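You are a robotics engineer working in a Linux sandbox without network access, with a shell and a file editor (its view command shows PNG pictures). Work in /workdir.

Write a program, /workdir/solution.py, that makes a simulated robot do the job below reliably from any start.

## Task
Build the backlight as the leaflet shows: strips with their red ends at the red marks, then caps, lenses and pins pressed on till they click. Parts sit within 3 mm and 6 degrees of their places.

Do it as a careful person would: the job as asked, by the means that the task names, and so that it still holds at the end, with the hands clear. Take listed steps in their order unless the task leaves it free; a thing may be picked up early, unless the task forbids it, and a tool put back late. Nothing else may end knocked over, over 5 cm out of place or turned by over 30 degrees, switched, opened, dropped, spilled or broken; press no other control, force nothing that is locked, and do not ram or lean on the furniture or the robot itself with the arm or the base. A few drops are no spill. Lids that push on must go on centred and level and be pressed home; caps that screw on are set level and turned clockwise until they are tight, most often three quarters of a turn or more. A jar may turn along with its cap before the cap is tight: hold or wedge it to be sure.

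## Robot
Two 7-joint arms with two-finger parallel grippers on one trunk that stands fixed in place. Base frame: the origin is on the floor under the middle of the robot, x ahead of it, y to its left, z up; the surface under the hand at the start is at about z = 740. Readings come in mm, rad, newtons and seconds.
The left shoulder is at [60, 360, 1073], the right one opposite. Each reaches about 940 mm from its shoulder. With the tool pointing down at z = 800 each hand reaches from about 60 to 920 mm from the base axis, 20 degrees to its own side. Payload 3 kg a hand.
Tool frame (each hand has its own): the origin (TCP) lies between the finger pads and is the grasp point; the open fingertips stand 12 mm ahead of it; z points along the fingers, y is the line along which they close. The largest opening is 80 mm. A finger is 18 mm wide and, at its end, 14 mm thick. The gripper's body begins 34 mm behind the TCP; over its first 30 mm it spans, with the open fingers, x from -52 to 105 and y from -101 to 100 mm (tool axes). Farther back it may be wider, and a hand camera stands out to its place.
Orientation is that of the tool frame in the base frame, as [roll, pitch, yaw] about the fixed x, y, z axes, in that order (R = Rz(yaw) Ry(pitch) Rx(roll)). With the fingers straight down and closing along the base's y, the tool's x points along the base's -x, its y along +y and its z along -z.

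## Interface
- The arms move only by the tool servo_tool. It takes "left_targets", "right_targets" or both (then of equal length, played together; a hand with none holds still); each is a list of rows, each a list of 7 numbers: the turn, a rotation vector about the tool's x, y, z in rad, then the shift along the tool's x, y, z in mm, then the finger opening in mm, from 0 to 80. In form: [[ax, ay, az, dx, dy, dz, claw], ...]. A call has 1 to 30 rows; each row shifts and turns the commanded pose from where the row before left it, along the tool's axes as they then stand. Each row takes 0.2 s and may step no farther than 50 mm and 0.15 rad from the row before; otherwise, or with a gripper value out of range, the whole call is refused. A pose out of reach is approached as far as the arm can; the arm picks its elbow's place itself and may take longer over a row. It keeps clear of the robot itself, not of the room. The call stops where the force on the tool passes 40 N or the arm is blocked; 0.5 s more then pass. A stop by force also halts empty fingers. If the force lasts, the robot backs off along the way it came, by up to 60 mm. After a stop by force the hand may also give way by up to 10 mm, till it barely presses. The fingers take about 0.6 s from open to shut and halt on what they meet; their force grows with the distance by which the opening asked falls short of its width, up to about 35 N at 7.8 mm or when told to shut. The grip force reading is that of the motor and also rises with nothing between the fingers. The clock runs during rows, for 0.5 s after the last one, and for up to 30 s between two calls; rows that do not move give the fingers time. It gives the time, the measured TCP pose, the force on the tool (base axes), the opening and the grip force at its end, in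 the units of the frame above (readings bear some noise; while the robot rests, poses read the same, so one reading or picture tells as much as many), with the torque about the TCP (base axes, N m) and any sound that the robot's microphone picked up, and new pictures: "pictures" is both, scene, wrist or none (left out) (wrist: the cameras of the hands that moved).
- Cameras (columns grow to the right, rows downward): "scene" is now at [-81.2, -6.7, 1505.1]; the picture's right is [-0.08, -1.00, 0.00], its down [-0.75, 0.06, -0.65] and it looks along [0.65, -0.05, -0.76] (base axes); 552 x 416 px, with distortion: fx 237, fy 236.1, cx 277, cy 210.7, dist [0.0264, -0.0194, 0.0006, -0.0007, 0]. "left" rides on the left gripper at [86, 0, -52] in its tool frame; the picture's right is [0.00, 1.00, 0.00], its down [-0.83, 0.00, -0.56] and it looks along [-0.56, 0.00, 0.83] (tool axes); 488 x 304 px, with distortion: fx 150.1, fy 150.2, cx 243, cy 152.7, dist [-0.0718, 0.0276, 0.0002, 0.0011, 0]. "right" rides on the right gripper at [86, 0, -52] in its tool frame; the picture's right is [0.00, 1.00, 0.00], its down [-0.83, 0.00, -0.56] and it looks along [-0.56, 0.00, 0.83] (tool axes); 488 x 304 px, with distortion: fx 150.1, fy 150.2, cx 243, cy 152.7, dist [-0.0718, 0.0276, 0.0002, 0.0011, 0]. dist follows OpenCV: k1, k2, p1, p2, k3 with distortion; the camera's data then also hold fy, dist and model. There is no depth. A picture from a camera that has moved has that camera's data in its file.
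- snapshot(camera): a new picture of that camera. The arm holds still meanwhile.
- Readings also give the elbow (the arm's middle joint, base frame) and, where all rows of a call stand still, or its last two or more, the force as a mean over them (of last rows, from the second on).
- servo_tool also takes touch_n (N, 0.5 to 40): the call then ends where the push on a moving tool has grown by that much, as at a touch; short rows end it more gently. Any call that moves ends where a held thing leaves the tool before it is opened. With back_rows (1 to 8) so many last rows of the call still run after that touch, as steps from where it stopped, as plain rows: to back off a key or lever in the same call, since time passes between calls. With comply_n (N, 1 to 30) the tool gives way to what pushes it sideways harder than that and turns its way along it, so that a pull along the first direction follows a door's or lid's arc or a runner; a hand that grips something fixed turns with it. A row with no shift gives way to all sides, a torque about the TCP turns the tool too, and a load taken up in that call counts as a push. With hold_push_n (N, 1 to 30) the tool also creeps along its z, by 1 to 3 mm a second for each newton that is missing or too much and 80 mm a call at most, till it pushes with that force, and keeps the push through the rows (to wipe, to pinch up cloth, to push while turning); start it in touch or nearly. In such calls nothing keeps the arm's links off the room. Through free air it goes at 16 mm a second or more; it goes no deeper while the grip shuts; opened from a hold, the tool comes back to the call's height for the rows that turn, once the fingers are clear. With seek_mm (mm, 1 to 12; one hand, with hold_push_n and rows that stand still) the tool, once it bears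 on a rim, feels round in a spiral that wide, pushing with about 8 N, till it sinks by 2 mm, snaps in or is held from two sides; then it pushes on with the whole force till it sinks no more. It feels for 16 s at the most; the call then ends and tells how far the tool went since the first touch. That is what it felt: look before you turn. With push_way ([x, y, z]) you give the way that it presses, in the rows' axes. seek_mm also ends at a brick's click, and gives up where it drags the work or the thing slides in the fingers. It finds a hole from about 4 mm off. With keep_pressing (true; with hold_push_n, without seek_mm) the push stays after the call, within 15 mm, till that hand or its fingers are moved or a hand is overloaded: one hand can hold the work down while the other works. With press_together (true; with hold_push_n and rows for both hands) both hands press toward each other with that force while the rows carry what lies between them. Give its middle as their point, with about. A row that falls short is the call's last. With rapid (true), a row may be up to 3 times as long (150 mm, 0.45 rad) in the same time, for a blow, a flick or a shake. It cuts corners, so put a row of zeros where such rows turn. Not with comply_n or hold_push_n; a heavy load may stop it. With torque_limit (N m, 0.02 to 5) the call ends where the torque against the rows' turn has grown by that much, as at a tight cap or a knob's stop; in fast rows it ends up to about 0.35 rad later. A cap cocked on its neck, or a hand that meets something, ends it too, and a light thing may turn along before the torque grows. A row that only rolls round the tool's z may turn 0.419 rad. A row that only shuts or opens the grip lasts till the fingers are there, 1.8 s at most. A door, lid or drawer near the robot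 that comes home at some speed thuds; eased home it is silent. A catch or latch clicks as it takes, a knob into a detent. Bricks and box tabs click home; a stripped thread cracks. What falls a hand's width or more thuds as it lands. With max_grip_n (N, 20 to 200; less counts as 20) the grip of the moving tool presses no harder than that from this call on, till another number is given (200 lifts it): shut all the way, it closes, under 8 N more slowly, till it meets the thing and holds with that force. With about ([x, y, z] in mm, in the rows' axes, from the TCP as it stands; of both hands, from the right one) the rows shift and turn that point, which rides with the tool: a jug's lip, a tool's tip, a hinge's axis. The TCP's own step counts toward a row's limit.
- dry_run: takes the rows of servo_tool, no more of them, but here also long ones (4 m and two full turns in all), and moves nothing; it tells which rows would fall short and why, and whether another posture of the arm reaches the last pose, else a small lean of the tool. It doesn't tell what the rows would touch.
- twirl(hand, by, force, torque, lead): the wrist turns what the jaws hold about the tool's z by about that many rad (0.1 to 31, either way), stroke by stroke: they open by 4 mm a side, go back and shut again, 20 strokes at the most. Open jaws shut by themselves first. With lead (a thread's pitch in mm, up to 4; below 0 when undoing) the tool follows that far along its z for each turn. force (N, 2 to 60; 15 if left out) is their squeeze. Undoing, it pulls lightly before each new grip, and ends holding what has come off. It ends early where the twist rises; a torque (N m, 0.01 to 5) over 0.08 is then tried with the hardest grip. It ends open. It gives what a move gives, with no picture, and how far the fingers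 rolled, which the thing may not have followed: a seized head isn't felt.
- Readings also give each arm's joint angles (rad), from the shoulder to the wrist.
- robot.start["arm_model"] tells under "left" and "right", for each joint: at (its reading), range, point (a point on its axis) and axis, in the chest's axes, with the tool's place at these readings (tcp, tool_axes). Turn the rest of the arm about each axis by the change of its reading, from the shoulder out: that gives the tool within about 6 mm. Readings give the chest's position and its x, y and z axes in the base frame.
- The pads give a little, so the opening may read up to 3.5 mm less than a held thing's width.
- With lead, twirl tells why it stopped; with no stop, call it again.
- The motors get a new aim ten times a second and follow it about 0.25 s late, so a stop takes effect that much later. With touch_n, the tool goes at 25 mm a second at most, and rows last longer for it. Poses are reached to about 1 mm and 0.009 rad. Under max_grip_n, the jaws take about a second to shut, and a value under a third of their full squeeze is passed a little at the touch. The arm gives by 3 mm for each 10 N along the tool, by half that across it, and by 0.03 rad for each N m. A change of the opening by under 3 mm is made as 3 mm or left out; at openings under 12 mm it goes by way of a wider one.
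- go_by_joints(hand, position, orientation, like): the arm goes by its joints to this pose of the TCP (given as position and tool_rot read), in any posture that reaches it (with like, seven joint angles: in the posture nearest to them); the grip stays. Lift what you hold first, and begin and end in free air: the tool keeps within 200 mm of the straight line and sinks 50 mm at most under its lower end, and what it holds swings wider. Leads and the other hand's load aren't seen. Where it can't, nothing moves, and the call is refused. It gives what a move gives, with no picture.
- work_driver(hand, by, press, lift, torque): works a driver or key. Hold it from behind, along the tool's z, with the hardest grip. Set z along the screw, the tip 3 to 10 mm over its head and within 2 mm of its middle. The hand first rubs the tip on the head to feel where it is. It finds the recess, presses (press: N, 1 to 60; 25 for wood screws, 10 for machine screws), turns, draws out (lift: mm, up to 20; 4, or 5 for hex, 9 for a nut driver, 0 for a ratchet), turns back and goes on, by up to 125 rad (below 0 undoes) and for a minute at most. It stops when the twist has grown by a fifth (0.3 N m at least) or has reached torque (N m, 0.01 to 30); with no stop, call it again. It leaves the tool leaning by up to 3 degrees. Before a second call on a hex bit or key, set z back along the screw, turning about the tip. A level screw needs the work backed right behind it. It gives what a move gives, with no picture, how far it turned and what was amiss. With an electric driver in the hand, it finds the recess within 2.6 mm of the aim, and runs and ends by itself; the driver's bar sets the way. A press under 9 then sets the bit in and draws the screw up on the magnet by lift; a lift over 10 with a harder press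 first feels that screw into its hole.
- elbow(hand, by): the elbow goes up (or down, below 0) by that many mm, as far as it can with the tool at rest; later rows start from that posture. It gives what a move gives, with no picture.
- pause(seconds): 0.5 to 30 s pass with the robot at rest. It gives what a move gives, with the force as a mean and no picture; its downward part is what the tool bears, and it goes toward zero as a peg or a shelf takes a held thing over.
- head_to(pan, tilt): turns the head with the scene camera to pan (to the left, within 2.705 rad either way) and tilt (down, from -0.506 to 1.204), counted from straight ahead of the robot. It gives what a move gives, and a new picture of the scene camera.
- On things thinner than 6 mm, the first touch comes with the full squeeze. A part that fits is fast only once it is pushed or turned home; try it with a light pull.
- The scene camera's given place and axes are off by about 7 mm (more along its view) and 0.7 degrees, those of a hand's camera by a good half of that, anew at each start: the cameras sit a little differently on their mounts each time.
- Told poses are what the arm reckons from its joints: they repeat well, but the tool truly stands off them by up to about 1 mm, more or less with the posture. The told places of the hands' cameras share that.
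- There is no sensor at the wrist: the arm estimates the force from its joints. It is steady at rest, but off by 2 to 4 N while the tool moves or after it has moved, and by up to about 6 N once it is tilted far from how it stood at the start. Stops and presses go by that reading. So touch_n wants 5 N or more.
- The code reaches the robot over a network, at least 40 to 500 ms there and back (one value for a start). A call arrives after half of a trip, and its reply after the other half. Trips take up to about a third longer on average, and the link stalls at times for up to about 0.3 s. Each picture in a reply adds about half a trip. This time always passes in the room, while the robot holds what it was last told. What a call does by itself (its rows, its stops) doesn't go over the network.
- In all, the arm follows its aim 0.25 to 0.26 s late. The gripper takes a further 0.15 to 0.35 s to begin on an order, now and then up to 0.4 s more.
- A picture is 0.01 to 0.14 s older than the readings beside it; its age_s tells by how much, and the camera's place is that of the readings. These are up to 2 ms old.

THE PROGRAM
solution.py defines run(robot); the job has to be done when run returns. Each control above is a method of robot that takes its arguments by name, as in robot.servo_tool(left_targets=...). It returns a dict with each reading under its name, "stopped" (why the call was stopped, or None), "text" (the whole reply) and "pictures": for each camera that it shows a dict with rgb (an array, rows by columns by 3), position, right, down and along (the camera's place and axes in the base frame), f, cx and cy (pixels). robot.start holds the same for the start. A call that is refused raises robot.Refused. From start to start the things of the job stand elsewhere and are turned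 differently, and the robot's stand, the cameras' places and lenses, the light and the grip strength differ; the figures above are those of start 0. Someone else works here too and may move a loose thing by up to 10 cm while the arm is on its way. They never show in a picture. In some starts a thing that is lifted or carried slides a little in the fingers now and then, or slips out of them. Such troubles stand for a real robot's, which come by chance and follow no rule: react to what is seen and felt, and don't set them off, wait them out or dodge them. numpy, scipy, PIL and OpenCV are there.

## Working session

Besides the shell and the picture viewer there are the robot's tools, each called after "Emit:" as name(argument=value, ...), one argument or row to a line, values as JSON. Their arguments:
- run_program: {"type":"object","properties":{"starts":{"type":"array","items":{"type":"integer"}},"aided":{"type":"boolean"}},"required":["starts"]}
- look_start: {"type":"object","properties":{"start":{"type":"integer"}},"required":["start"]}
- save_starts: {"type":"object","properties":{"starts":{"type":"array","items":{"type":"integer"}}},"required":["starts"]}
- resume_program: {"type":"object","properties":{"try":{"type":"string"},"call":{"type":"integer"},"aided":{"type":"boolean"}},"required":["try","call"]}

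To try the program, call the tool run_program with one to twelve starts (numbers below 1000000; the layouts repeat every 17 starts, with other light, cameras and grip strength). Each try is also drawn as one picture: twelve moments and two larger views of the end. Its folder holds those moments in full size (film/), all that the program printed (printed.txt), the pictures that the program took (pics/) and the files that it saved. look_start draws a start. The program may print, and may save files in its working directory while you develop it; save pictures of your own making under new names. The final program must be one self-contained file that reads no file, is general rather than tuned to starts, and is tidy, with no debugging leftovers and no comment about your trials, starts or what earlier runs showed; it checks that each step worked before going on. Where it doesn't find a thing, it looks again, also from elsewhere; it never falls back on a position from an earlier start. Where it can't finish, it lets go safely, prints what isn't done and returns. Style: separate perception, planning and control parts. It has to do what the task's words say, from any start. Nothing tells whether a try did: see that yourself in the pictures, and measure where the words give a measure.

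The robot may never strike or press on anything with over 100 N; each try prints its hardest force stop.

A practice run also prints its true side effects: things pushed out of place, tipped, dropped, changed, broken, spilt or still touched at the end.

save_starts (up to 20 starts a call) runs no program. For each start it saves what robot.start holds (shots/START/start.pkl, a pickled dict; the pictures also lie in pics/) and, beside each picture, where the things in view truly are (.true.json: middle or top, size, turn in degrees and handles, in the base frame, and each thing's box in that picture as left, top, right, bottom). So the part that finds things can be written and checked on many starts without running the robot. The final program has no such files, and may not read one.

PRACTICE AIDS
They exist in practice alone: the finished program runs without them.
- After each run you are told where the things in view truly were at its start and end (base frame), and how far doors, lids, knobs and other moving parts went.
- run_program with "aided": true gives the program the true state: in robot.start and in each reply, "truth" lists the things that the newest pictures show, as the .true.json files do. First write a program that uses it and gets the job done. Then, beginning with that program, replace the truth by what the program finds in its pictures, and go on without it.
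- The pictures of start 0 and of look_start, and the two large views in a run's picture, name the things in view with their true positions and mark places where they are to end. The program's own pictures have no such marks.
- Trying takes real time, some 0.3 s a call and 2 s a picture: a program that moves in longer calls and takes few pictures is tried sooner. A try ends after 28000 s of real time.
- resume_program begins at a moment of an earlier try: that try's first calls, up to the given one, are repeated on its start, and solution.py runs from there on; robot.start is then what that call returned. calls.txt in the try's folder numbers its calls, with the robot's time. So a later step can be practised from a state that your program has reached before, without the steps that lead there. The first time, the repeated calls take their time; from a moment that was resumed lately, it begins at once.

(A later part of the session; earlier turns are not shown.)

View /workdir/v/a.png

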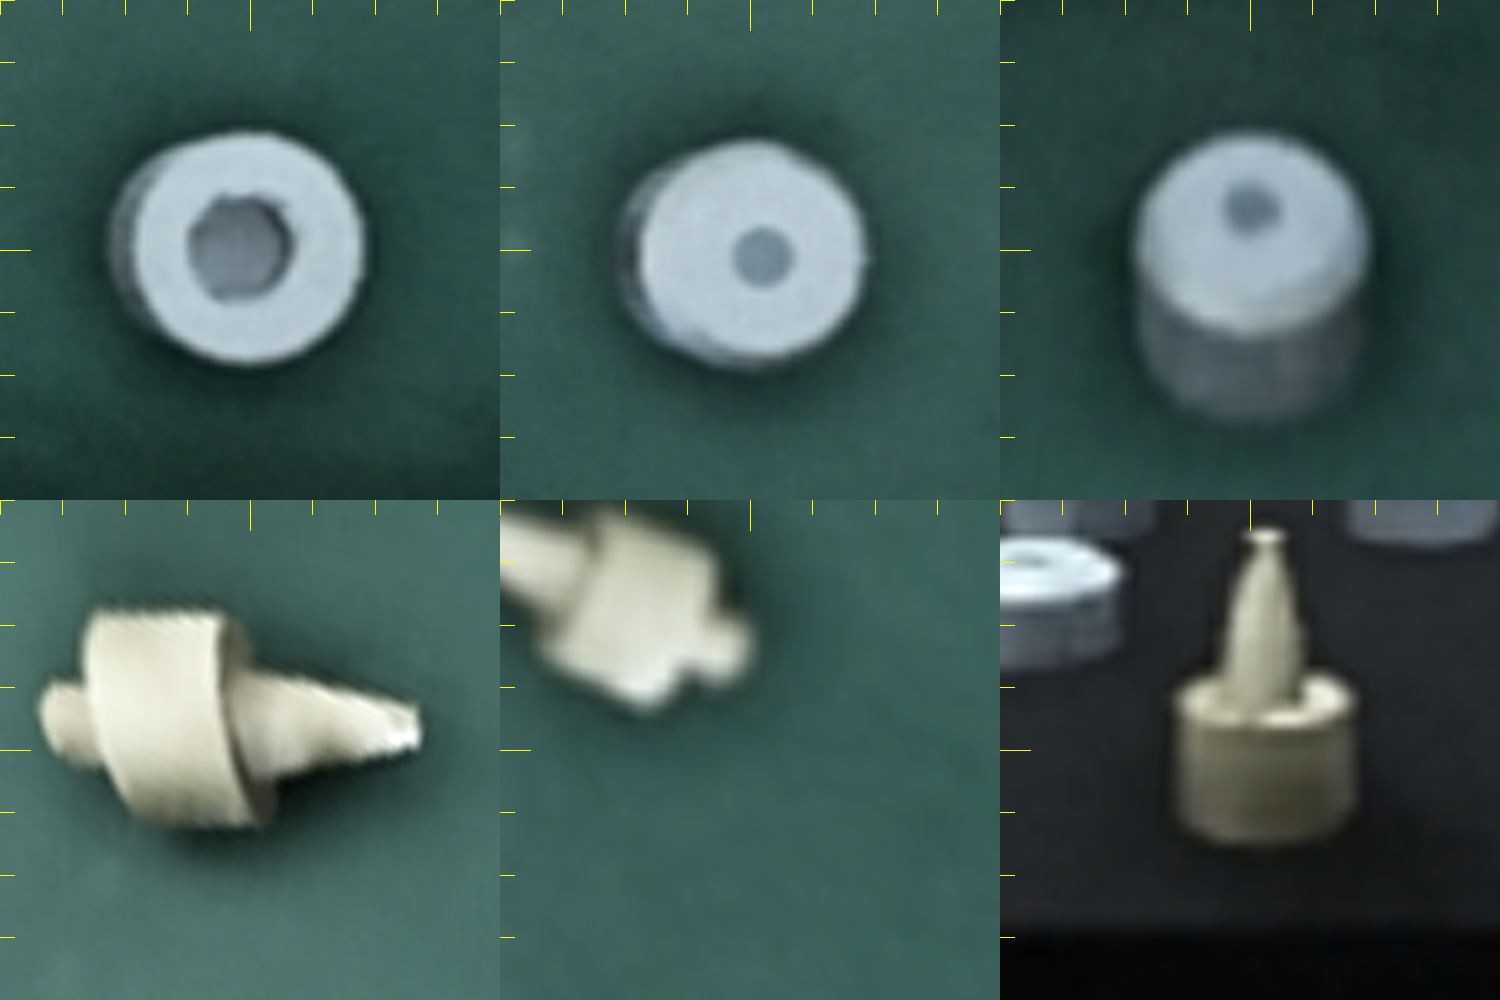

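```bash
cd /workdir && ls -la . src dev runs && cat src/a_geometry.py
```

```text
.:
total 40
drwxr-xr-x  9 agent agent 4096 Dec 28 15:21 .
drwxr-xr-x 22 root  root  4096 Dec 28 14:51 ..
drwxr-xr-x  2 agent agent 4096 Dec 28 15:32 dev
drwxr-xr-x  2 agent agent 4096 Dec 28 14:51 pics
drwxr-xr-x  7 agent agent 4096 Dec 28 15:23 runs
drwxr-xr-x 19 agent agent 4096 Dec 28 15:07 shots
-rw-r--r--  1 agent agent 3910 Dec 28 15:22 solution.py
drwxr-xr-x  2 agent agent 4096 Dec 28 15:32 src
drwxr-xr-x  3 agent agent 4096 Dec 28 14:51 start0
drwxr-xr-x  2 agent agent 4096 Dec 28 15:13 v

dev:
total 80
drwxr-xr-x 2 agent agent 4096 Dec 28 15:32 .
drwxr-xr-x 9 agent agent 4096 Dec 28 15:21 ..
-rw-r--r-- 1 agent agent 2619 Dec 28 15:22 base0.py
-rw-r--r-- 1 agent agent 1134 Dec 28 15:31 c1.py
-rw-r--r-- 1 agent agent  675 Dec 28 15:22 cal5L.pkl
-rw-r--r-- 1 agent agent 1166 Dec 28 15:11 e1.py
-rw-r--r-- 1 agent agent 2658 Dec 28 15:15 e2.py
-rw-r--r-- 1 agent agent 1291 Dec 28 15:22 e3.py
-rw-r--r-- 1 agent agent 1691 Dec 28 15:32 lib.py
-rw-r--r-- 1 agent agent  566 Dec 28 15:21 m1.py
-rw-r--r-- 1 agent agent 1563 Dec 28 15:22 m2.py
-rw-r--r-- 1 agent agent  409 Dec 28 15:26 m3.py
-rw-r--r-- 1 agent agent 1061 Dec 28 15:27 m4.py
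-rw-r--r-- 1 agent agent  832 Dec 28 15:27 m5.py
-rw-r--r-- 1 agent agent 1572 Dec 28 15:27 m6.py
-rw-r--r-- 1 agent agent 1362 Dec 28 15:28 m7.py
-rw-r--r-- 1 agent agent  863 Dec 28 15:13 mont.py
-rw-r--r-- 1 agent agent 1102 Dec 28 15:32 t1.py
-rw-r--r-- 1 agent agent 4744 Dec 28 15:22 vis0.py

runs:
total 28
drwxr-xr-x 7 agent agent 4096 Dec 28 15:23 .
drwxr-xr-x 9 agent agent 4096 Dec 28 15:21 ..
drwxr-xr-x 3 agent agent 4096 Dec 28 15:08 002_start4
drwxr-xr-x 4 agent agent 4096 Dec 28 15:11 003_start1
drwxr-xr-x 4 agent agent 4096 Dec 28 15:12 004_start0
drwxr-xr-x 4 agent agent 4096 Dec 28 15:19 005_start3
drwxr-xr-x 4 agent agent 4096 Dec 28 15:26 006_start3

src:
total 36
drwxr-xr-x 2 agent agent  4096 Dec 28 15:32 .
drwxr-xr-x 9 agent agent  4096 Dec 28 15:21 ..
-rw-r--r-- 1 agent agent  4585 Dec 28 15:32 a_geometry.py
-rw-r--r-- 1 agent agent 12206 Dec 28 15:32 b1_view.py
-rw-r--r-- 1 agent agent  5191 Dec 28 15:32 b2_chassis.py
"""Builds the backlight: three strips, six caps, nine lenses and two pins.

The file has five parts: geometry and the parts' drawings, perception,
planning, control, and the job itself.  Lengths are in mm, angles in rad.
"""
import itertools
from dataclasses import dataclass, field, replace

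import cv2
import numpy as np
from scipy.ndimage import gaussian_filter1d
from scipy.spatial.transform import Rotation

# =============================================================================
# Geometry
# =============================================================================

UP = np.array([0.0, 0.0, 1.0])
DEG = np.pi / 180


def vec(*values):
    return np.array(values, float)


def unit(vector):
    return vector / (np.linalg.norm(vector, axis=-1, keepdims=True) + 1e-12)


def wrap(angle):
    return (angle + np.pi) % (2 * np.pi) - np.pi


def heading(yaw):
    return vec(np.cos(yaw), np.sin(yaw), 0)


def bearing(vector):
    return float(np.arctan2(vector[1], vector[0]))


def apart(a, b):
    """Distance between two points as seen from above."""
    return float(np.hypot(a[0] - b[0], a[1] - b[1]))


def rotation(*vector):
    return cv2.Rodrigues(vec(*vector))[0]


class Frame:
    """A rigid placement; calling it maps local points to the outer frame."""

    def __init__(self, origin=(0, 0, 0), axes=np.eye(3)):
        self.origin = np.array(origin, float)
        self.axes = np.array(axes, float)

    @classmethod
    def level(cls, origin, yaw):
        return cls(origin, rotation(0, 0, yaw))

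    @classmethod
    def nudge(cls, values):
        """Three shifts followed by a rotation vector."""
        return cls(values[:3], rotation(*values[3:6]))

    def __call__(self, points):
        return np.asarray(points, float) @ self.axes.T + self.origin

    def __matmul__(self, other):
        return Frame(self(other.origin), self.axes @ other.axes)

    def inverse(self):
        return Frame(-self.axes.T @ self.origin, self.axes.T)

    @property
    def yaw(self):
        return bearing(self.axes[:, 0])

    @property
    def axis(self):
        return self.axes[:, 2]


@dataclass(frozen=True)
class Pose:
    """A tool pose with a level closing line.

    yaw is the way the hand camera faces and is not wrapped, so that it also
    tells how far the wrist is wound.  With lean above 0 the fingers point
    ahead and the camera rises.
    """
    position: np.ndarray
    yaw: float
    lean: float = 0.0

    @property
    def frame(self):
        axes = rotation(0, 0, self.yaw) @ rotation(0, np.pi - self.lean, 0)
        return Frame(self.position, axes)

    @classmethod
    def placing(cls, tool_point, target, yaw, lean=0.0):
        """The pose that brings a point of the tool to the target."""
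        return cls(target - cls(np.zeros(3), yaw, lean).frame(tool_point), yaw, lean)

    def moved(self, shift):
        return replace(self, position=self.position + shift)

    def raised(self, height):
        return self.moved(height * UP)

    def toward(self, other, share):
        return Pose(self.position + share * (other.position - self.position),
                    self.yaw + share * (other.yaw - self.yaw),
                    self.lean + share * (other.lean - self.lean))


# The chassis: origin under its middle, x away from the red marks.
CHASSIS_HALF = (172.0, 104.0)
WALL_HEIGHT = 21.0
WALL_THICKNESS = 3.0
FLOOR_HEIGHT = 3.0
RIB_ROWS = (-60.0, 0.0, 60.0)
RIB_HALF_WIDTH = 6.5
RIB_HEIGHT = 8.0
STUD_HEIGHT = 20.0
MARK_SPAN = (-166.0, -152.0)
MARK_HALF_WIDTH = 11.0
SOCKETS = ((-40.0, 30.0), (40.0, -30.0))
SOCKET_RADIUS = 7.5
SOCKET_BORE = 2.65
SOCKET_HEIGHT = 9.0

# A strip: origin in the middle of its upper face, x away from the red end.
STRIP_HALF = (150.0, 10.0)
STRIP_THICKNESS = 2.0
STRIP_HOLES = (-118.0, 135.0)
HOLE_RADIUS = 2.3
DIODES = (-80.0, 0.0, 80.0)
DIODE_RADIUS = 2.5
DIODE_HEIGHT = 3.0
PLUG_SPAN = (-148.0, -136.0)
PLUG_HALF_WIDTH = 7.0
PLUG_HEIGHT = 6.7

# The gripper, in the tool frame.
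CAMERA = vec(86, 0, -52)
FINGER_TIP = 12.0
FINGER_HALF_WIDTH = 9.0
FINGER_THICKNESS = 14.0


def finger_boxes(opening):
    """Lower and upper corners of the boxes that hold both fingers."""
    gap = opening / 2
    one = [((-FINGER_HALF_WIDTH, gap, -7), (FINGER_HALF_WIDTH, gap + FINGER_THICKNESS, FINGER_TIP)),
           ((-10, gap + 3, -16), (10, gap + 20, -4)),
           ((-11, gap + 5, -40), (11, gap + 27, -14))]
    other = [((a[0], -b[1], a[2]), (b[0], -a[1], b[2])) for a, b in one]
    return np.array(one + other, float)


PALM_BOX = np.array([(-32, -102, -100), (32, 102, -35)], float)
```

```bash
cd /workdir && cat src/b1_view.py src/b2_chassis.py
```

```text
# =============================================================================
# Perception: pictures and outline fitting
# =============================================================================

# Colour mixes in which the inside of an outline is brighter than its outside.
BRIGHT = vec(1, 1, 1) / 3
DARK = -BRIGHT
PALE = vec(1, 0, 0)
RED = vec(1, -0.5, -0.5)
BLUE = vec(-0.5, -0.5, 1)
YELLOW = vec(0.5, 0.5, -1)
NOT_GREEN = vec(2, -1.8, 0)


@dataclass
class Optics:
    """What has been learnt about one camera: its mount error and colour cast."""
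    mount: Frame = field(default_factory=Frame)
    gain: np.ndarray = field(default_factory=lambda: np.ones(3))
    doubt: float = 5.0


class View:
    """One picture of a hand camera, with the tool's pose at that moment."""

    def __init__(self, picture, optics, tool, opening):
        self.rgb = np.asarray(picture["rgb"], np.float32)
        self.optics, self.tool, self.opening = optics, tool, opening
        left, _, right = np.linalg.svd(
            np.array([picture["right"], picture["down"], picture["along"]], float).T)
        self.told = Frame(picture["position"], left @ right)
        self.focal = vec(picture["f"], picture.get("fy", picture["f"]))
        self.centre = vec(picture["cx"], picture["cy"])
        self.distortion = np.asarray(picture.get("dist", np.zeros(5)), float)

    @property
    def camera(self):
        return self.told @ self.optics.mount

    def project(self, points):
        local = self.camera.inverse()(points)
        depth = np.maximum(local[..., 2], 1.0)
        x, y = local[..., 0] / depth, local[..., 1] / depth
        k1, k2, p1, p2, k3 = self.distortion
        r2 = x * x + y * y
        bulge = 1 + r2 * (k1 + r2 * (k2 + r2 * k3))
        bent = np.stack([x * bulge + 2 * p1 * x * y + p2 * (r2 + 2 * x * x),
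                         y * bulge + p1 * (r2 + 2 * y * y) + 2 * p2 * x * y], -1)
        return np.clip(bent * self.focal + self.centre, -1e4, 1e4)

    def sees(self, points, border=3):
        """Which points lie in the picture and are not behind the gripper."""
        pixels = self.project(points)
        size = vec(*self.rgb.shape[1::-1])
        seen = ((pixels > border) & (pixels < size - 1 - border)).all(-1)
        to_tool = self.tool.inverse()
        eye = to_tool(self.camera.origin)
        step = 1 / (to_tool(np.asarray(points, float)[seen]) - eye + 1e-9)
        free = np.ones(len(step), bool)
        for low, high in [*finger_boxes(self.opening), PALM_BOX]:
            a = (low - self.optics.doubt - eye) * step
            b = (high + self.optics.doubt - eye) * step
            enter, leave = np.minimum(a, b).max(-1), np.maximum(a, b).min(-1)
            free &= (enter > leave) | (enter > 1) | (leave < 0)
        seen[seen] = free
        return seen

    def colours_at(self, pixels):
        pixels = pixels.astype(np.float32)
        return self.optics.gain.astype(np.float32) * cv2.remap(
            self.rgb, pixels[..., 0], pixels[..., 1], cv2.INTER_LINEAR,
            borderMode=cv2.BORDER_REPLICATE)

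    def colours(self, points):
        """The colours of those points that can be seen."""
        points = np.asarray(points, float).reshape(-1, 3)
        points = points[self.sees(points)]
        return self.colours_at(self.project(points)[None])[0] if len(points) else np.zeros((0, 3))

    def find_edges(self, points, outline, axes, reach):
        """Searches across an outline for the steepest fall in its colour mix.

        Returns which points are visible, at which an edge was found, the
        outward normals in the picture and the edge's offsets along them.
        """
        pixels = self.project(points)
        along = unit(self.project(points + 0.1 * outline.tangents @ axes.T) - pixels)
        normals = np.stack([-along[:, 1], along[:, 0]], -1)
        steps = np.arange(-reach - 2, reach + 2.01, 0.25)
        colours = self.colours_at(pixels[:, None] + steps[:, None] * normals[:, None])
        profiles = np.einsum("nsc,nc->ns", colours, outline.mixes)
        fall = -4 * gaussian_filter1d(profiles, 2.2, axis=1, order=1)
        fall = np.where(outline.two_way[:, None], abs(fall), fall)
        inner = fall[:, 8:-8]
        peaks = (inner >= fall[:, 7:-9]) & (inner >= fall[:, 9:-7])
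        favour = 1 - 0.4 * (steps[8:-8] / reach) ** 2
        best = np.where(peaks, inner * favour, -1).argmax(1)
        index = np.arange(len(points))
        before, peak, after = (fall[index, best + k] for k in (7, 8, 9))
        offsets = steps[best + 8] + 0.125 * (before - after) / np.minimum(before - 2 * peak + after, -1e-6)
        visible = self.sees(points)
        return visible, visible & peaks[index, best] & (peak > 4.0), normals, offsets


@dataclass
class Outline:
    """Points on a thing's edges, running anticlockwise round the brighter side."""
    points: np.ndarray
    tangents: np.ndarray
    mixes: np.ndarray
    two_way: np.ndarray

    @classmethod
    def of(cls, points, tangents, mix, two_way=False):
        count = len(points)
        return cls(points, unit(tangents), np.tile(mix, (count, 1)), np.full(count, two_way))

    @classmethod
    def join(cls, outlines):
        return cls(*(np.concatenate(column) for column in zip(*(vars(o).values() for o in outlines))))

    @classmethod
    def line(cls, start, end, mix, spacing=3.0, trim=0.0):
        start, end = vec(*start), vec(*end)
        length = np.linalg.norm(end - start)
        shares = np.linspace(trim, length - trim, max(2, round((length - 2 * trim) / spacing) + 1)) / length
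        return cls.of(start + shares[:, None] * (end - start), np.tile(end - start, (len(shares), 1)), mix)

    @classmethod
    def rectangle(cls, xs, ys, z, mix, spacing=3.0, trim=2.0):
        corners = [(xs[0], ys[0], z), (xs[1], ys[0], z), (xs[1], ys[1], z), (xs[0], ys[1], z)]
        return cls.join([cls.line(a, b, mix, spacing, trim)
                         for a, b in zip(corners, corners[1:] + corners[:1])])

    @classmethod
    def circle(cls, centre, radius, mix, count=16):
        spokes = ring(1.0, 0.0, count)
        return cls.of(vec(*centre) + radius * spokes, np.cross(UP, spokes), mix)

    @classmethod
    def silhouette(cls, pieces, eye, mix, spacing=1.5, two_way=False):
        """The outer contour of a union of convex point sets, as seen from eye."""
        ahead = unit(np.concatenate(pieces).mean(0) - eye)
        right = unit(np.cross(ahead, vec(0.36, 0.48, 0.8) if abs(ahead[2]) < 0.4 else vec(1, 0, 0)))
        basis = np.stack([right, np.cross(right, ahead)], -1)

        def flat(points):
            return (100 * (points - eye) @ basis / ((points - eye) @ ahead)[:, None]).astype(np.float32)

        hulls = [piece[cv2.convexHull(flat(piece), returnPoints=False)[:, 0]] for piece in pieces]
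        outlines = []
        for hull in hulls:
            loop = np.vstack([hull, hull[:1]])
            run = np.concatenate([[0], np.linalg.norm(np.diff(flat(loop), axis=0), axis=1).cumsum()])
            at = np.arange(0.01, run[-1], spacing)
            side = np.searchsorted(run, at) - 1
            sides = loop[side + 1] - loop[side]
            points = loop[side] + sides * ((at - run[side]) / (run[side + 1] - run[side]))[:, None]
            keep = np.ones(len(points), bool)
            for other in hulls:
                if other is not hull:
                    polygon = flat(other)
                    keep &= [cv2.pointPolygonTest(polygon, p.tolist(), True) < -0.7 for p in flat(points)]
            outlines.append(cls.of(points[keep], sides[keep], mix, two_way))
        return cls.join(outlines)

    def where(self, keep):
        return Outline(*(column[keep] for column in vars(self).values()))


def ring(radius, height, count=32):
    angles = np.arange(count) * 2 * np.pi / count
    return np.stack([radius * np.cos(angles), radius * np.sin(angles), np.full(count, float(height))], -1)


@dataclass
class Fit:
    values: np.ndarray
    support: float
    count: int


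def fit_outline(views, outline_from, place, spread, reaches, start=None):
    """Moves a model until its outline lies on the edges in all the views.

    outline_from(eye) gives the outline for an eye in the model's frame, and
    place(values, view) the model's frame.  spread is how far each value is
    expected to lie from zero, reaches the search widths in pixels.  The
    result's support is the share of the visible outline that lies on an edge.
    """
    spread = np.asarray(spread, float)
    values = np.zeros(len(spread)) if start is None else np.array(start, float)
    hits = shown = 0
    for reach in reaches:
        slopes, misses, mixes, shown = [], [], [], 0
        for view in views:
            frame = place(values, view)
            outline = outline_from(frame.inverse()(view.camera.origin))
            if not len(outline.points):
                continue
            visible, found, normals, offsets = view.find_edges(frame(outline.points), outline, frame.axes, reach)
            points = outline.points[found]
            base = view.project(frame(points))
            moved = [view.project(place(values + 0.01 * step, view)(points)) for step in np.diag(spread)]
            slopes.append(100 * np.einsum("knc,nc->nk", np.array(moved) - base, normals[found]))
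            misses.append(offsets[found])
            mixes.append(outline.mixes[found])
            shown += visible.sum()
        if sum(map(len, misses)) < 6:
            return Fit(values, 0.0, 0)
        misses = np.concatenate(misses)
        # Blur makes bright things look a little larger; allow for it in each colour mix.
        groups = np.unique(np.concatenate(mixes), axis=0, return_inverse=True)[1].ravel()
        slopes = np.hstack([np.concatenate(slopes), 0.25 * np.eye(groups.max() + 1)[groups]])
        pull = np.zeros(slopes.shape[1])
        pull[:len(spread)] = values / spread
        step = np.zeros(slopes.shape[1])
        for scale in np.geomspace(reach, max(0.35, reach / 6), 5):
            weights = 1 / (1 + ((misses - slopes @ step) / scale) ** 2) / 0.5 ** 2
            weighted = slopes.T * weights
            step = np.linalg.solve(weighted @ slopes + np.eye(len(step)), weighted @ misses - pull)
        values = values + step[:len(spread)] * spread
        hits = int((abs(misses - slopes @ step) < 0.7).sum())
    return Fit(values, hits / max(shown, 1), hits)


class Plan:
    """A view redrawn as seen from straight above, at one height."""

    def __init__(self, view, centre, half, height, grain):
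        self.grain = grain
        self.corner = vec(centre[0] - half, centre[1] - half, height)
        steps = np.arange(0, 2 * half, grain)
        self.points = self.corner + np.stack([*np.meshgrid(steps, steps), np.zeros((len(steps),) * 2)], -1)
        self.seen = view.sees(self.points)
        self.rgb = view.colours_at(view.project(self.points))

    def blobs(self, mask, least=0.0):
        """Connected regions of a mask with at least that many square mm."""
        count, labels, stats, _ = cv2.connectedComponentsWithStats((mask & self.seen).astype(np.uint8))
        whole = cv2.erode(self.seen.astype(np.uint8), np.ones((3, 3), np.uint8), borderValue=0) > 0
        for label in range(1, count):
            left, top, width, height, area = stats[label]
            if area * self.grain ** 2 >= least:
                window = np.s_[top:top + height, left:left + width]
                inside = labels[window] == label
                yield Blob(self.points[window][inside], self.rgb[window][inside],
                           area * self.grain ** 2, whole[window][inside].all())


@dataclass
class Blob:
    points: np.ndarray
    colours: np.ndarray
    area: float
    whole: bool

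    @property
    def centre(self):
        return self.points.mean(0)

    def box(self):
        """Centre, yaw of the longer side and both half sizes of the enclosing rectangle."""
        (x, y), (length, width), angle = cv2.minAreaRect(self.points[:, :2].astype(np.float32))
        if length < width:
            length, width, angle = width, length, angle + 90
        return vec(x, y, self.points[0, 2]), angle * DEG, vec(length, width) / 2


# =============================================================================
# Perception: the chassis and the strips
# =============================================================================

def rim_outline(_eye):
    (x, y) = CHASSIS_HALF
    return Outline.rectangle((-x, x), (-y, y), WALL_HEIGHT, NOT_GREEN, spacing=10, trim=8)


def over_the_wall(outline, eye):
    """Leaves out what the chassis' own walls hide."""
    shares = (WALL_HEIGHT - outline.points[:, 2:]) / (eye[2] - outline.points[:, 2:])
    crossing = outline.points + shares * (eye - outline.points)
    return outline.where((abs(crossing[:, :2]) < vec(*CHASSIS_HALF) - WALL_THICKNESS - 2).all(1))


def socket_outline(eye, x=0.0, y=0.0):
    body = np.vstack([ring(SOCKET_RADIUS, FLOOR_HEIGHT), ring(SOCKET_RADIUS, SOCKET_HEIGHT)]) + vec(x, y, 0)
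    return Outline.join([Outline.silhouette([body], eye, DARK, spacing=2),
                         Outline.circle((x, y, SOCKET_HEIGHT), SOCKET_BORE, DARK, 12)])


def chassis_outline(eye, bare_rows=RIB_ROWS):
    """The red marks, the sockets and the far edges of the ribs that are still bare."""
    pieces = [socket_outline(eye, x, y) for x, y in SOCKETS]
    for y in RIB_ROWS:
        mark = Outline.rectangle(MARK_SPAN, (y - MARK_HALF_WIDTH, y + MARK_HALF_WIDTH), FLOOR_HEIGHT, RED)
        lid = RIB_HEIGHT if y in bare_rows else RIB_HEIGHT + STRIP_THICKNESS + PLUG_HEIGHT
        hidden_from = -STRIP_HALF[0] - 1 - max(0.0, eye[0] + STRIP_HALF[0]) * (lid - FLOOR_HEIGHT) / (eye[2] - lid)
        pieces.append(mark.where(mark.points[:, 0] < hidden_from))
    for y in bare_rows:
        for side in (-1, 1):
            edge = y + side * RIB_HALF_WIDTH
            if side * (edge - eye[1]) > 0:
                pieces.append(Outline.line((side * 110, edge, RIB_HEIGHT), (-side * 110, edge, RIB_HEIGHT),
                                           DARK, spacing=12))
    return over_the_wall(Outline.join(pieces), eye)


def slid(frame):
    """Placement for fit_outline: a frame that slides, rises and turns about its z."""
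    return lambda values, _view=None: frame @ Frame.level(values[:3], values[3])


def is_neutral(rgb):
    red, green, blue = np.moveaxis(rgb, -1, 0)
    return (red > 0.82 * green) & (red < 1.13 * green) & (blue > 0.75 * green) & (green > 55)


def find_chassis(views, table):
    """Searches the whole table for the chassis; returns its frame, or None."""
    grain, half = 4.0, 480.0
    plans = [Plan(view, (620, 0), half, table + WALL_HEIGHT, grain) for view in views]
    votes = sum(plan.seen * np.where(is_neutral(plan.rgb), 1.0, -1.0) for plan in plans)
    votes = (votes / np.maximum(sum(plan.seen.astype(int) for plan in plans), 1)).astype(np.float32)
    steps = np.arange(-56, 57) * grain
    grid = np.stack([*np.meshgrid(steps, steps), np.zeros((len(steps),) * 2)], -1)
    best = (-np.inf, None)
    for yaw in np.arange(0, 180, 2) * DEG:
        beyond = (abs(grid @ rotation(0, 0, yaw))[..., :2] - CHASSIS_HALF).max(-1)
        inside, around = beyond < -2, (beyond > 4) & (beyond < 18)
        scores = cv2.filter2D(votes, -1, (inside / inside.sum() - around / around.sum()).astype(np.float32),
                              borderType=cv2.BORDER_CONSTANT)
        row, column = np.unravel_index(scores.argmax(), scores.shape)
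        if scores[row, column] > best[0]:
            best = (scores[row, column], Frame.level((*plans[0].points[row, column, :2], table), yaw))
    if best[0] < 1.0:
        return None
    place = slid(best[1])
    frame = place(fit_outline(views, rim_outline, place, (10, 10, 0.01, 0.05), (6, 4, 3)).values)
    marks = np.array([(x, y + dy, FLOOR_HEIGHT) for y in RIB_ROWS for dy in (-6, 0, 6)
                      for x in np.arange(MARK_SPAN[0] - 4, MARK_SPAN[1] + 9, 2)])
    ends = [frame, frame @ Frame.level((0, 0, 0), np.pi)]
    redness = [sum((view.colours(end(marks)) @ RED > 30).sum() for view in views) for end in ends]
    return ends[int(np.argmax(redness))] if max(redness) > 2 * min(redness) + 5 else None


def calibrate(views, chassis):
    """Learns a camera's mount error and colour cast from its views of the bare chassis.

    Returns the chassis' frame as that arm sees it, or None if the views don't agree.
    """
    optics = views[0].optics

    def place(values, view):
        return (view.camera @ Frame.nudge(values[4:]).inverse() @ view.told.inverse()
                @ slid(chassis)(values))

    spread = (8, 8, 1.0, 0.03, 5, 5, 5, 0.01, 0.01, 0.01)
    rough = fit_outline(views, rim_outline, place, spread, (14, 10, 6, 4, 3))
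    fine = fit_outline(views, chassis_outline, place, spread, (4, 3, 2, 2, 2), rough.values)
    if fine.support < 0.6:
        return None
    optics.mount, optics.doubt = Frame.nudge(fine.values[4:]), 1.0
    chassis = slid(chassis)(fine.values)
    floor = chassis([(x, y, FLOOR_HEIGHT) for x in range(-120, 121, 10) for y in (-36, -24, 24, 36)])
    white = np.concatenate([view.colours(floor) for view in views])
    white = white[(white.max(1) < 250) & (white.min(1) > 120)]
    if len(white):
        optics.gain = optics.gain / np.median(white / white.mean(1, keepdims=True), axis=0)
    return chassis
```

```bash
cd /workdir && cat dev/lib.py dev/t1.py dev/base0.py dev/e3.py dev/mont.py
```

```text
import glob,pickle,json,sys,time
_src=''.join(open(f).read() for f in sorted(glob.glob('/workdir/src/*.py')))
open('/tmp/_all.py','w').write(_src)
sys.path.insert(0,'/tmp')
from _all import *
np.set_printoptions(precision=2, suppress=True, linewidth=170)
def mkview(r,h,optics): return View(r['pictures'][h],optics,Frame(r[h+'_position'],Rotation.from_euler('xyz',r[h+'_tool_rot']).as_matrix()),r[h+'_opening'])
def truth(s):
    things={}
    for c in ('scene','left','right'):
        for t in json.load(open(f'/workdir/shots/{s}/pics/000_{c}.true.json'))['things']: things[(t['name'],tuple(t['centre']))]=t
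    return list(things.values())
def draw(view,items,k=3,crop=None):
    im=cv2.resize(view.rgb.clip(0,255).astype(np.uint8),None,fx=k,fy=k,interpolation=cv2.INTER_CUBIC)
    for j,(frame,of) in enumerate(items):
        o=of(frame.inverse()(view.camera.origin)); P=frame(o.points)
        if not len(P): continue
        vis,found,n,off=view.find_edges(P,o,frame.axes,2); px=view.project(P)
        for p,a,b,d in zip(px,vis,found,off):
            if a: cv2.circle(im,tuple(((p+.5)*k*16).astype(int).tolist()),16,(0,255,0) if b and abs(d)<.7 else (255,0,255),-1,cv2.LINE_AA,4)
    if crop is not None:
        c=view.project(crop[0]); r=crop[1]
        im=cv2.getRectSubPix(im,(int(2*r*k),int(2*r*k)),tuple(((c+.5)*k).tolist()))
    return im
def sheet(ims,cols,path='/workdir/v/a.png'):
    H=max(i.shape[0] for i in ims);W=max(i.shape[1] for i in ims)
    ims=[cv2.copyMakeBorder(i,0,H-i.shape[0],0,W-i.shape[1],0) for i in ims]
    while len(ims)%cols: ims.append(ims[0]*0)
    cv2.imwrite(path,np.vstack([np.hstack(ims[i:i+cols]) for i in range(0,len(ims),cols)])[...,::-1])
from lib import *
for s in range(17):
    r=pickle.load(open(f'shots/{s}/start.pkl','rb')); V=[mkview(r,h,Optics()) for h in ('left','right')]
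    t=time.time(); c=find_chassis(V,740); tr=[t for t in truth(s) if 'chassis' in t['name']][0]
    print(s,None if c is None else (c.origin[:2]-tr['centre'][:2],round(wrap(c.yaw-tr['yaw']*DEG)/DEG,1)),round(time.time()-t,1))
L=pickle.load(open(glob.glob('runs/006*/log.pkl')[0],'rb'))
o=Optics(); V=[mkview(r,'left',o) for r in L if 'left' in r['pictures']]
for ids in ((1,10,11,12,13,14,15,16,17,18,19,20,21),(17,10,11,13,16),(18,1,14,15,11),(18,19,20,21,11)):
    o.mount=Frame();o.gain=np.ones(3);o.doubt=5
    t=time.time(); c=calibrate([V[i] for i in ids],Frame.level((610,85,740),-87*DEG))
    print(c.origin,c.yaw/DEG,o.mount.origin,Rotation.from_matrix(o.mount.axes).as_rotvec()*100,o.gain,time.time()-t)
both=lambda e: Outline.join([chassis_outline(e),rim_outline(e)])
ims=[draw(V[i],[(c,both)],1.6) for i in (13,18)]
v=V[13]; P=Plan(v,v.camera.origin,250,745,1.1); im=(P.rgb*(.4+.6*P.seen[...,None])).clip(0,255).astype(np.uint8)
sheet(ims+[im],2)
import numpy as np, cv2, pickle, time
from scipy.spatial.transform import Rotation as Rot
np.set_printoptions(precision=2, suppress=True, linewidth=160)
DOWN = np.diag([-1.,1,-1])
def Rz(a): return Rot.from_euler('z',a).as_matrix()
def Ry(a): return Rot.from_euler('y',a).as_matrix()
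def Rx(a): return Rot.from_euler('x',a).as_matrix()
def T(yaw=0,tilt=0): return Rz(np.radians(yaw))@Ry(np.radians(tilt))@DOWN
class Dev:
    def __init__(s, robot):
        s.r=robot; s.last=robot.start; s.n=0; s.verbose=True; s.log=[]
        s.open={h:min(80,robot.start[h+'_opening']) for h in ('left','right')}
        s.truth=robot.start.get('truth'); s.cmd={h:s.pose(h) for h in ('left','right')}
    def pose(s,h):
        return np.array(s.last[h+'_position'],float), Rot.from_euler('xyz',s.last[h+'_tool_rot']).as_matrix()
    def rows(s,h,p,R,op,step=45,ang=.14,n=None):
        p0,R0=s.cmd[h]
        rv=Rot.from_matrix(R0.T@R).as_rotvec()
        n=n or max(1,int(np.ceil(max(np.linalg.norm(p-p0)/step,np.linalg.norm(rv)/ang))))
        out=[];Rc=R0
        for i in range(n):
            out.append([*map(float,rv/n),*map(float,Rc.T@(p-p0)/n),float(op)])
            Rc=Rc@Rot.from_rotvec(rv/n).as_matrix()
        return out
    def call(s,h,rows,**k):
        s.open[h]=rows[-1][6]
        r=s.r.servo_tool(**{h+'_targets':rows},**k); s.got(r)
        p,R=s.cmd[h]
        for w in rows: p=p+R@np.array(w[3:6]); R=R@Rot.from_rotvec(w[:3]).as_matrix()
        s.cmd[h]=(p,R)
        if r['stopped'] or 'hold_push_n' in k or 'comply_n' in k:
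            print('STOP',r['stopped'],'|',[l for l in r['text'].split('\n') if not l.startswith(('left_','right_','chest','head','clock'))]); s.cmd[h]=s.pose(h)
        return r
    def got(s,r):
        s.last={**s.last,**r}
        if r.get('truth'): s.truth=r['truth']
        if r.get('pictures'):
            s.log.append({k:v for k,v in s.last.items() if k!='arm_model'})
        return r
    def move(s,h,p,R=None,op=None,step=45,n=None,still=0,**k):
        p=np.array(p,float)
        R=s.cmd[h][1] if R is None else R
        op=s.open[h] if op is None else op
        rows=s.rows(h,p,R,op,step,n=n)+[[0,0,0,0,0,0,float(op)]]*still
        while len(rows)>30:
            s.call(h,rows[:30]); rows=rows[30:]
        r=s.call(h,rows,**k)
        p1,R1=s.pose(h)
        if s.verbose: print(h,'->',p,'err',p1-p,np.degrees(Rot.from_matrix(R1@R.T).as_rotvec()),'F',r[h+'_contact_force'],'op',r[h+'_opening'],r[h+'_grasp_force'],'t',r['clock'])
        return r
    def snap(s,h): return s.got(s.r.snapshot(camera=h))
    def save(s): pickle.dump(s.log,open('log.pkl','wb'))
def run(robot):
    d=Dev(robot); d.verbose=False
    W=dict(pictures='wrist',still=4)
    def look(h,target,yaw,tilt,dist,**k):
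        R=T(yaw,tilt); cam=np.array(target,float)-R@np.array([-.56,0,.83])*dist
        return d.move(h,cam-R@np.array([86,0,-52.]),R,**W,**k)
    C=np.array([607,89,0.]); Q=Rz(np.radians(-87.5))
    ch=lambda x,y,z: C+Q@np.array([x,y,z],float)
    p=ch(-100,0,810)+[10,0,0]
    d.move('left',p+[0,0,80],T(0,0))
    for dv in ([60,0,0],[-60,0,0],[0,60,0],[0,-60,0],[0,0,60]):
        d.move('left',p+dv,T(0,0),still=2)
        d.move('left',p,T(0,0),pictures='wrist')
        d.move('left',p,T(0,0),**W)
    for t,yaw,tilt,dist in [((-90,0),0,30,150),((-90,0),0,-20,150),((-90,0),-45,0,130),((-90,0),-90,0,130),((-90,0),-90,30,130),((-90,0),45,0,130),((-90,0),80,0,130),((-90,0),0,10,260),((0,0),0,10,200),((100,0),0,10,150),((100,0),-90,10,150),((30,0),-90,20,150)]:
        look('left',ch(*t,750),yaw,tilt,dist)
    d.move('left',[520,350,950],T(0,0))
    for t,yaw,tilt,dist in [((560,-172),0,0,130),((680,-172),0,0,130),((780,-172),0,0,130),((780,-172),0,30,130),((760,-172),60,0,130),((560,-172),60,0,130),((673,-172),90,15,200),((673,-172),-40,15,200),((600,-172),0,30,130),((673,-172),0,10,260)]:
        look('right',[*t,760],yaw,tilt,dist)
    d.save()
import sys,cv2,numpy as np,glob,os
# mont.py out scale cols [crop=x0,y0,x1,y1] [flip] files...
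out,k,cols=sys.argv[1],float(sys.argv[2]),int(sys.argv[3]); rest=sys.argv[4:]
crop=None; flip=False
if rest[0].startswith('crop='): crop=list(map(int,rest.pop(0)[5:].split(',')))
if rest[0]=='flip': flip=True; rest.pop(0)
ims=[]
for f in rest:
    im=cv2.imread(f)
    if crop: im=im[crop[1]:crop[3],crop[0]:crop[2]]
    if flip: im=im[::-1,::-1]
    im=cv2.resize(im,None,fx=k,fy=k,interpolation=cv2.INTER_CUBIC)
    cv2.putText(im,os.path.basename(f)[:-4],(4,14),0,.5,(0,255,255),1)
    ims.append(im)
H=max(i.shape[0] for i in ims);W=max(i.shape[1] for i in ims)
ims=[cv2.copyMakeBorder(i,0,H-i.shape[0],0,W-i.shape[1],0) for i in ims]
while len(ims)%cols: ims.append(ims[0]*0)
cv2.imwrite(out,np.vstack([np.hstack(ims[i:i+cols]) for i in range(0,len(ims),cols)]))
```

```bash
cd /workdir && time python3 dev/t1.py; ls start0 start0/pics pics shots/3 shots/3/pics; cat shots/3/pics/000_scene.true.json | head -c 3000
```

```text
0 (array([-1.26, -4.43]), -0.6) 0.3
1 None 0.3
2 (array([-3.47, -0.73]), 0.1) 0.3
3 (array([-6.08,  0.4 ]), 0.0) 0.3
4 (array([-3.33,  4.23]), 0.3) 0.3
5 (array([-1.34,  2.96]), -0.2) 0.3
6 (array([-1.04,  1.84]), 0.4) 0.3
7 (array([-4.82, -0.08]), 0.6) 0.4
8 (array([1.06, 2.74]), 0.1) 0.3
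9 (array([-3.31, -4.17]), -0.1) 0.3
10 (array([-6.44,  1.47]), -1.6) 0.3
11 (array([-0.71, -5.51]), -0.3) 0.3
12 (array([-5.93, -0.86]), -0.9) 0.4
13 (array([-5.34, -4.86]), 0.1) 0.3
14 (array([-2.54,  2.06]), -0.4) 0.3
15 (array([-9.29, -0.93]), 0.4) 0.3
16 (array([-0.75, -5.12]), 0.2) 0.3
[606.94  88.78 741.78] -87.41684818893533 [ 2.25 -0.06 -4.07] [-0.46 -1.02  0.22] [1.04 0.99 0.97] 0.2956511974334717
[606.82  88.76 742.03] -87.49162422970886 [ 1.95  0.2  -4.29] [-0.44 -0.9   0.39] [1.04 0.99 0.98] 0.11721682548522949
[606.84  88.75 741.49] -87.50834847163344 [ 2.35  0.02 -3.93] [-0.28 -1.    0.38] [1.04 0.99 0.97] 0.11201739311218262
[606.86  88.89 741.71] -87.34041391329662 [ 2.21 -0.11 -3.98] [-0.38 -0.96  0.21] [1.04 0.99 0.97] 0.11192464828491211
pics:

shots/3:
pics
start.pkl

shots/3/pics:
000_left.json
000_left.png
000_left.true.json
000_right.json
000_right.png
000_right.true.json
000_scene.json
000_scene.png
000_scene.true.json

start0:
pics

start0/pics:
000_left.json
000_left.png
000_right.json
000_right.png
000_scene.json
000_scene.png
{"time_s": 0.0, "things": [{"name": "backlight chassis", "centre": [607.0, 89.0, 750.0], "size": [344.0, 208.0, 21.0], "yaw": -87.0, "tilt": 0, "foot_top_z": [740.0, 761.0], "box": [217, 196, 307, 239]}, {"name": "diode strip", "centre": [673.0, -122.0, 762.0], "size": [300.0, 20.0, 9.0], "yaw": 0.0, "tilt": 0, "foot_top_z": [758.0, 767.0], "box": [308, 181, 318, 232]}, {"name": "diode strip", "centre": [673.0, -172.0, 762.0], "size": [300.0, 20.0, 9.0], "yaw": 0.0, "tilt": 0, "foot_top_z": [758.0, 767.0], "box": [318, 181, 331, 232]}, {"name": "diode strip", "centre": [673.0, -222.0, 762.0], "size": [300.0, 20.0, 9.0], "yaw": 0.0, "tilt": 0, "foot_top_z": [758.0, 767.0], "box": [330, 181, 344, 232]}, {"name": "retaining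 cap", "centre": [612.0, -320.0, 757.0], "size": [12.0, 12.0, 11.0], "yaw": 69.0, "tilt": 0, "foot_top_z": [752.0, 763.0]}, {"name": "retaining cap", "centre": [570.0, -339.0, 757.0], "size": [12.0, 12.0, 11.0], "yaw": 123.0, "tilt": 0, "foot_top_z": [752.0, 763.0]}, {"name": "retaining cap", "centre": [702.0, -288.0, 745.0], "size": [12.0, 12.0, 11.0], "yaw": 49.0, "tilt": 0, "foot_top_z": [740.0, 751.0]}, {"name": "retaining cap", "centre": [523.0, -375.0, 745.0], "size": [12.0, 12.0, 11.0], "yaw": 45.0, "tilt": 180, "foot_top_z": [740.0, 751.0]}, {"name": "diode lens", "centre": [800.0, 455.0, 744.0], "size": [18.0, 18.0, 8.0], "yaw": 155.0, "tilt": 0, "foot_top_z": [740.0, 748.0]}, {"name": "diode lens", "centre": [747.0, 370.0, 756.0], "size": [18.0, 18.0, 8.0], "yaw": -90.0, "tilt": 0, "foot_top_z": [752.0, 760.0]}, {"name": "diode lens", "centre": [781.0, 237.0, 744.0], "size": [18.0, 18.0, 8.0], "yaw": 87.0, "tilt": 0, "foot_top_z": [740.0, 748.0]}, {"name": "diode lens", "centre": [691.0, 461.0, 744.0], "size": [18.0, 18.0, 8.0], "yaw": 90.0, "tilt": 180, "foot_top_z": [740.0, 748.0]}, {"name": "diode lens", "centre": [701.0, 370.0, 756.0], "size": [18.0, 18.0, 8.0], "yaw": -90.0, "tilt": 0, "foot_top_z": [752.0, 760.0]}, {"name": "diode lens", "centre": [701.0, 328.0, 756.0], "size": [18.0, 18.0, 8.0], "yaw": -90.0, "tilt": 0, "foot_top_z": [752.0, 760.0]}, {"name": "diode lens", "centre": [522.0, 376.0, 744.0], "size": [18.0, 18.0, 8.0], "yaw": 33.0, "tilt": 0, "foot_top_z": [740.0, 748.0]}, {"name": "diode lens", "centre": [642.0, 376.0, 756.0], "size": [18.0, 18.0, 8.0], "yaw": 31.0, "tilt": 0, "foot_top_z": [752.0, 760.0]}]}
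real	0m7.059s
user	0m6.944s
sys	0m0.212s
```

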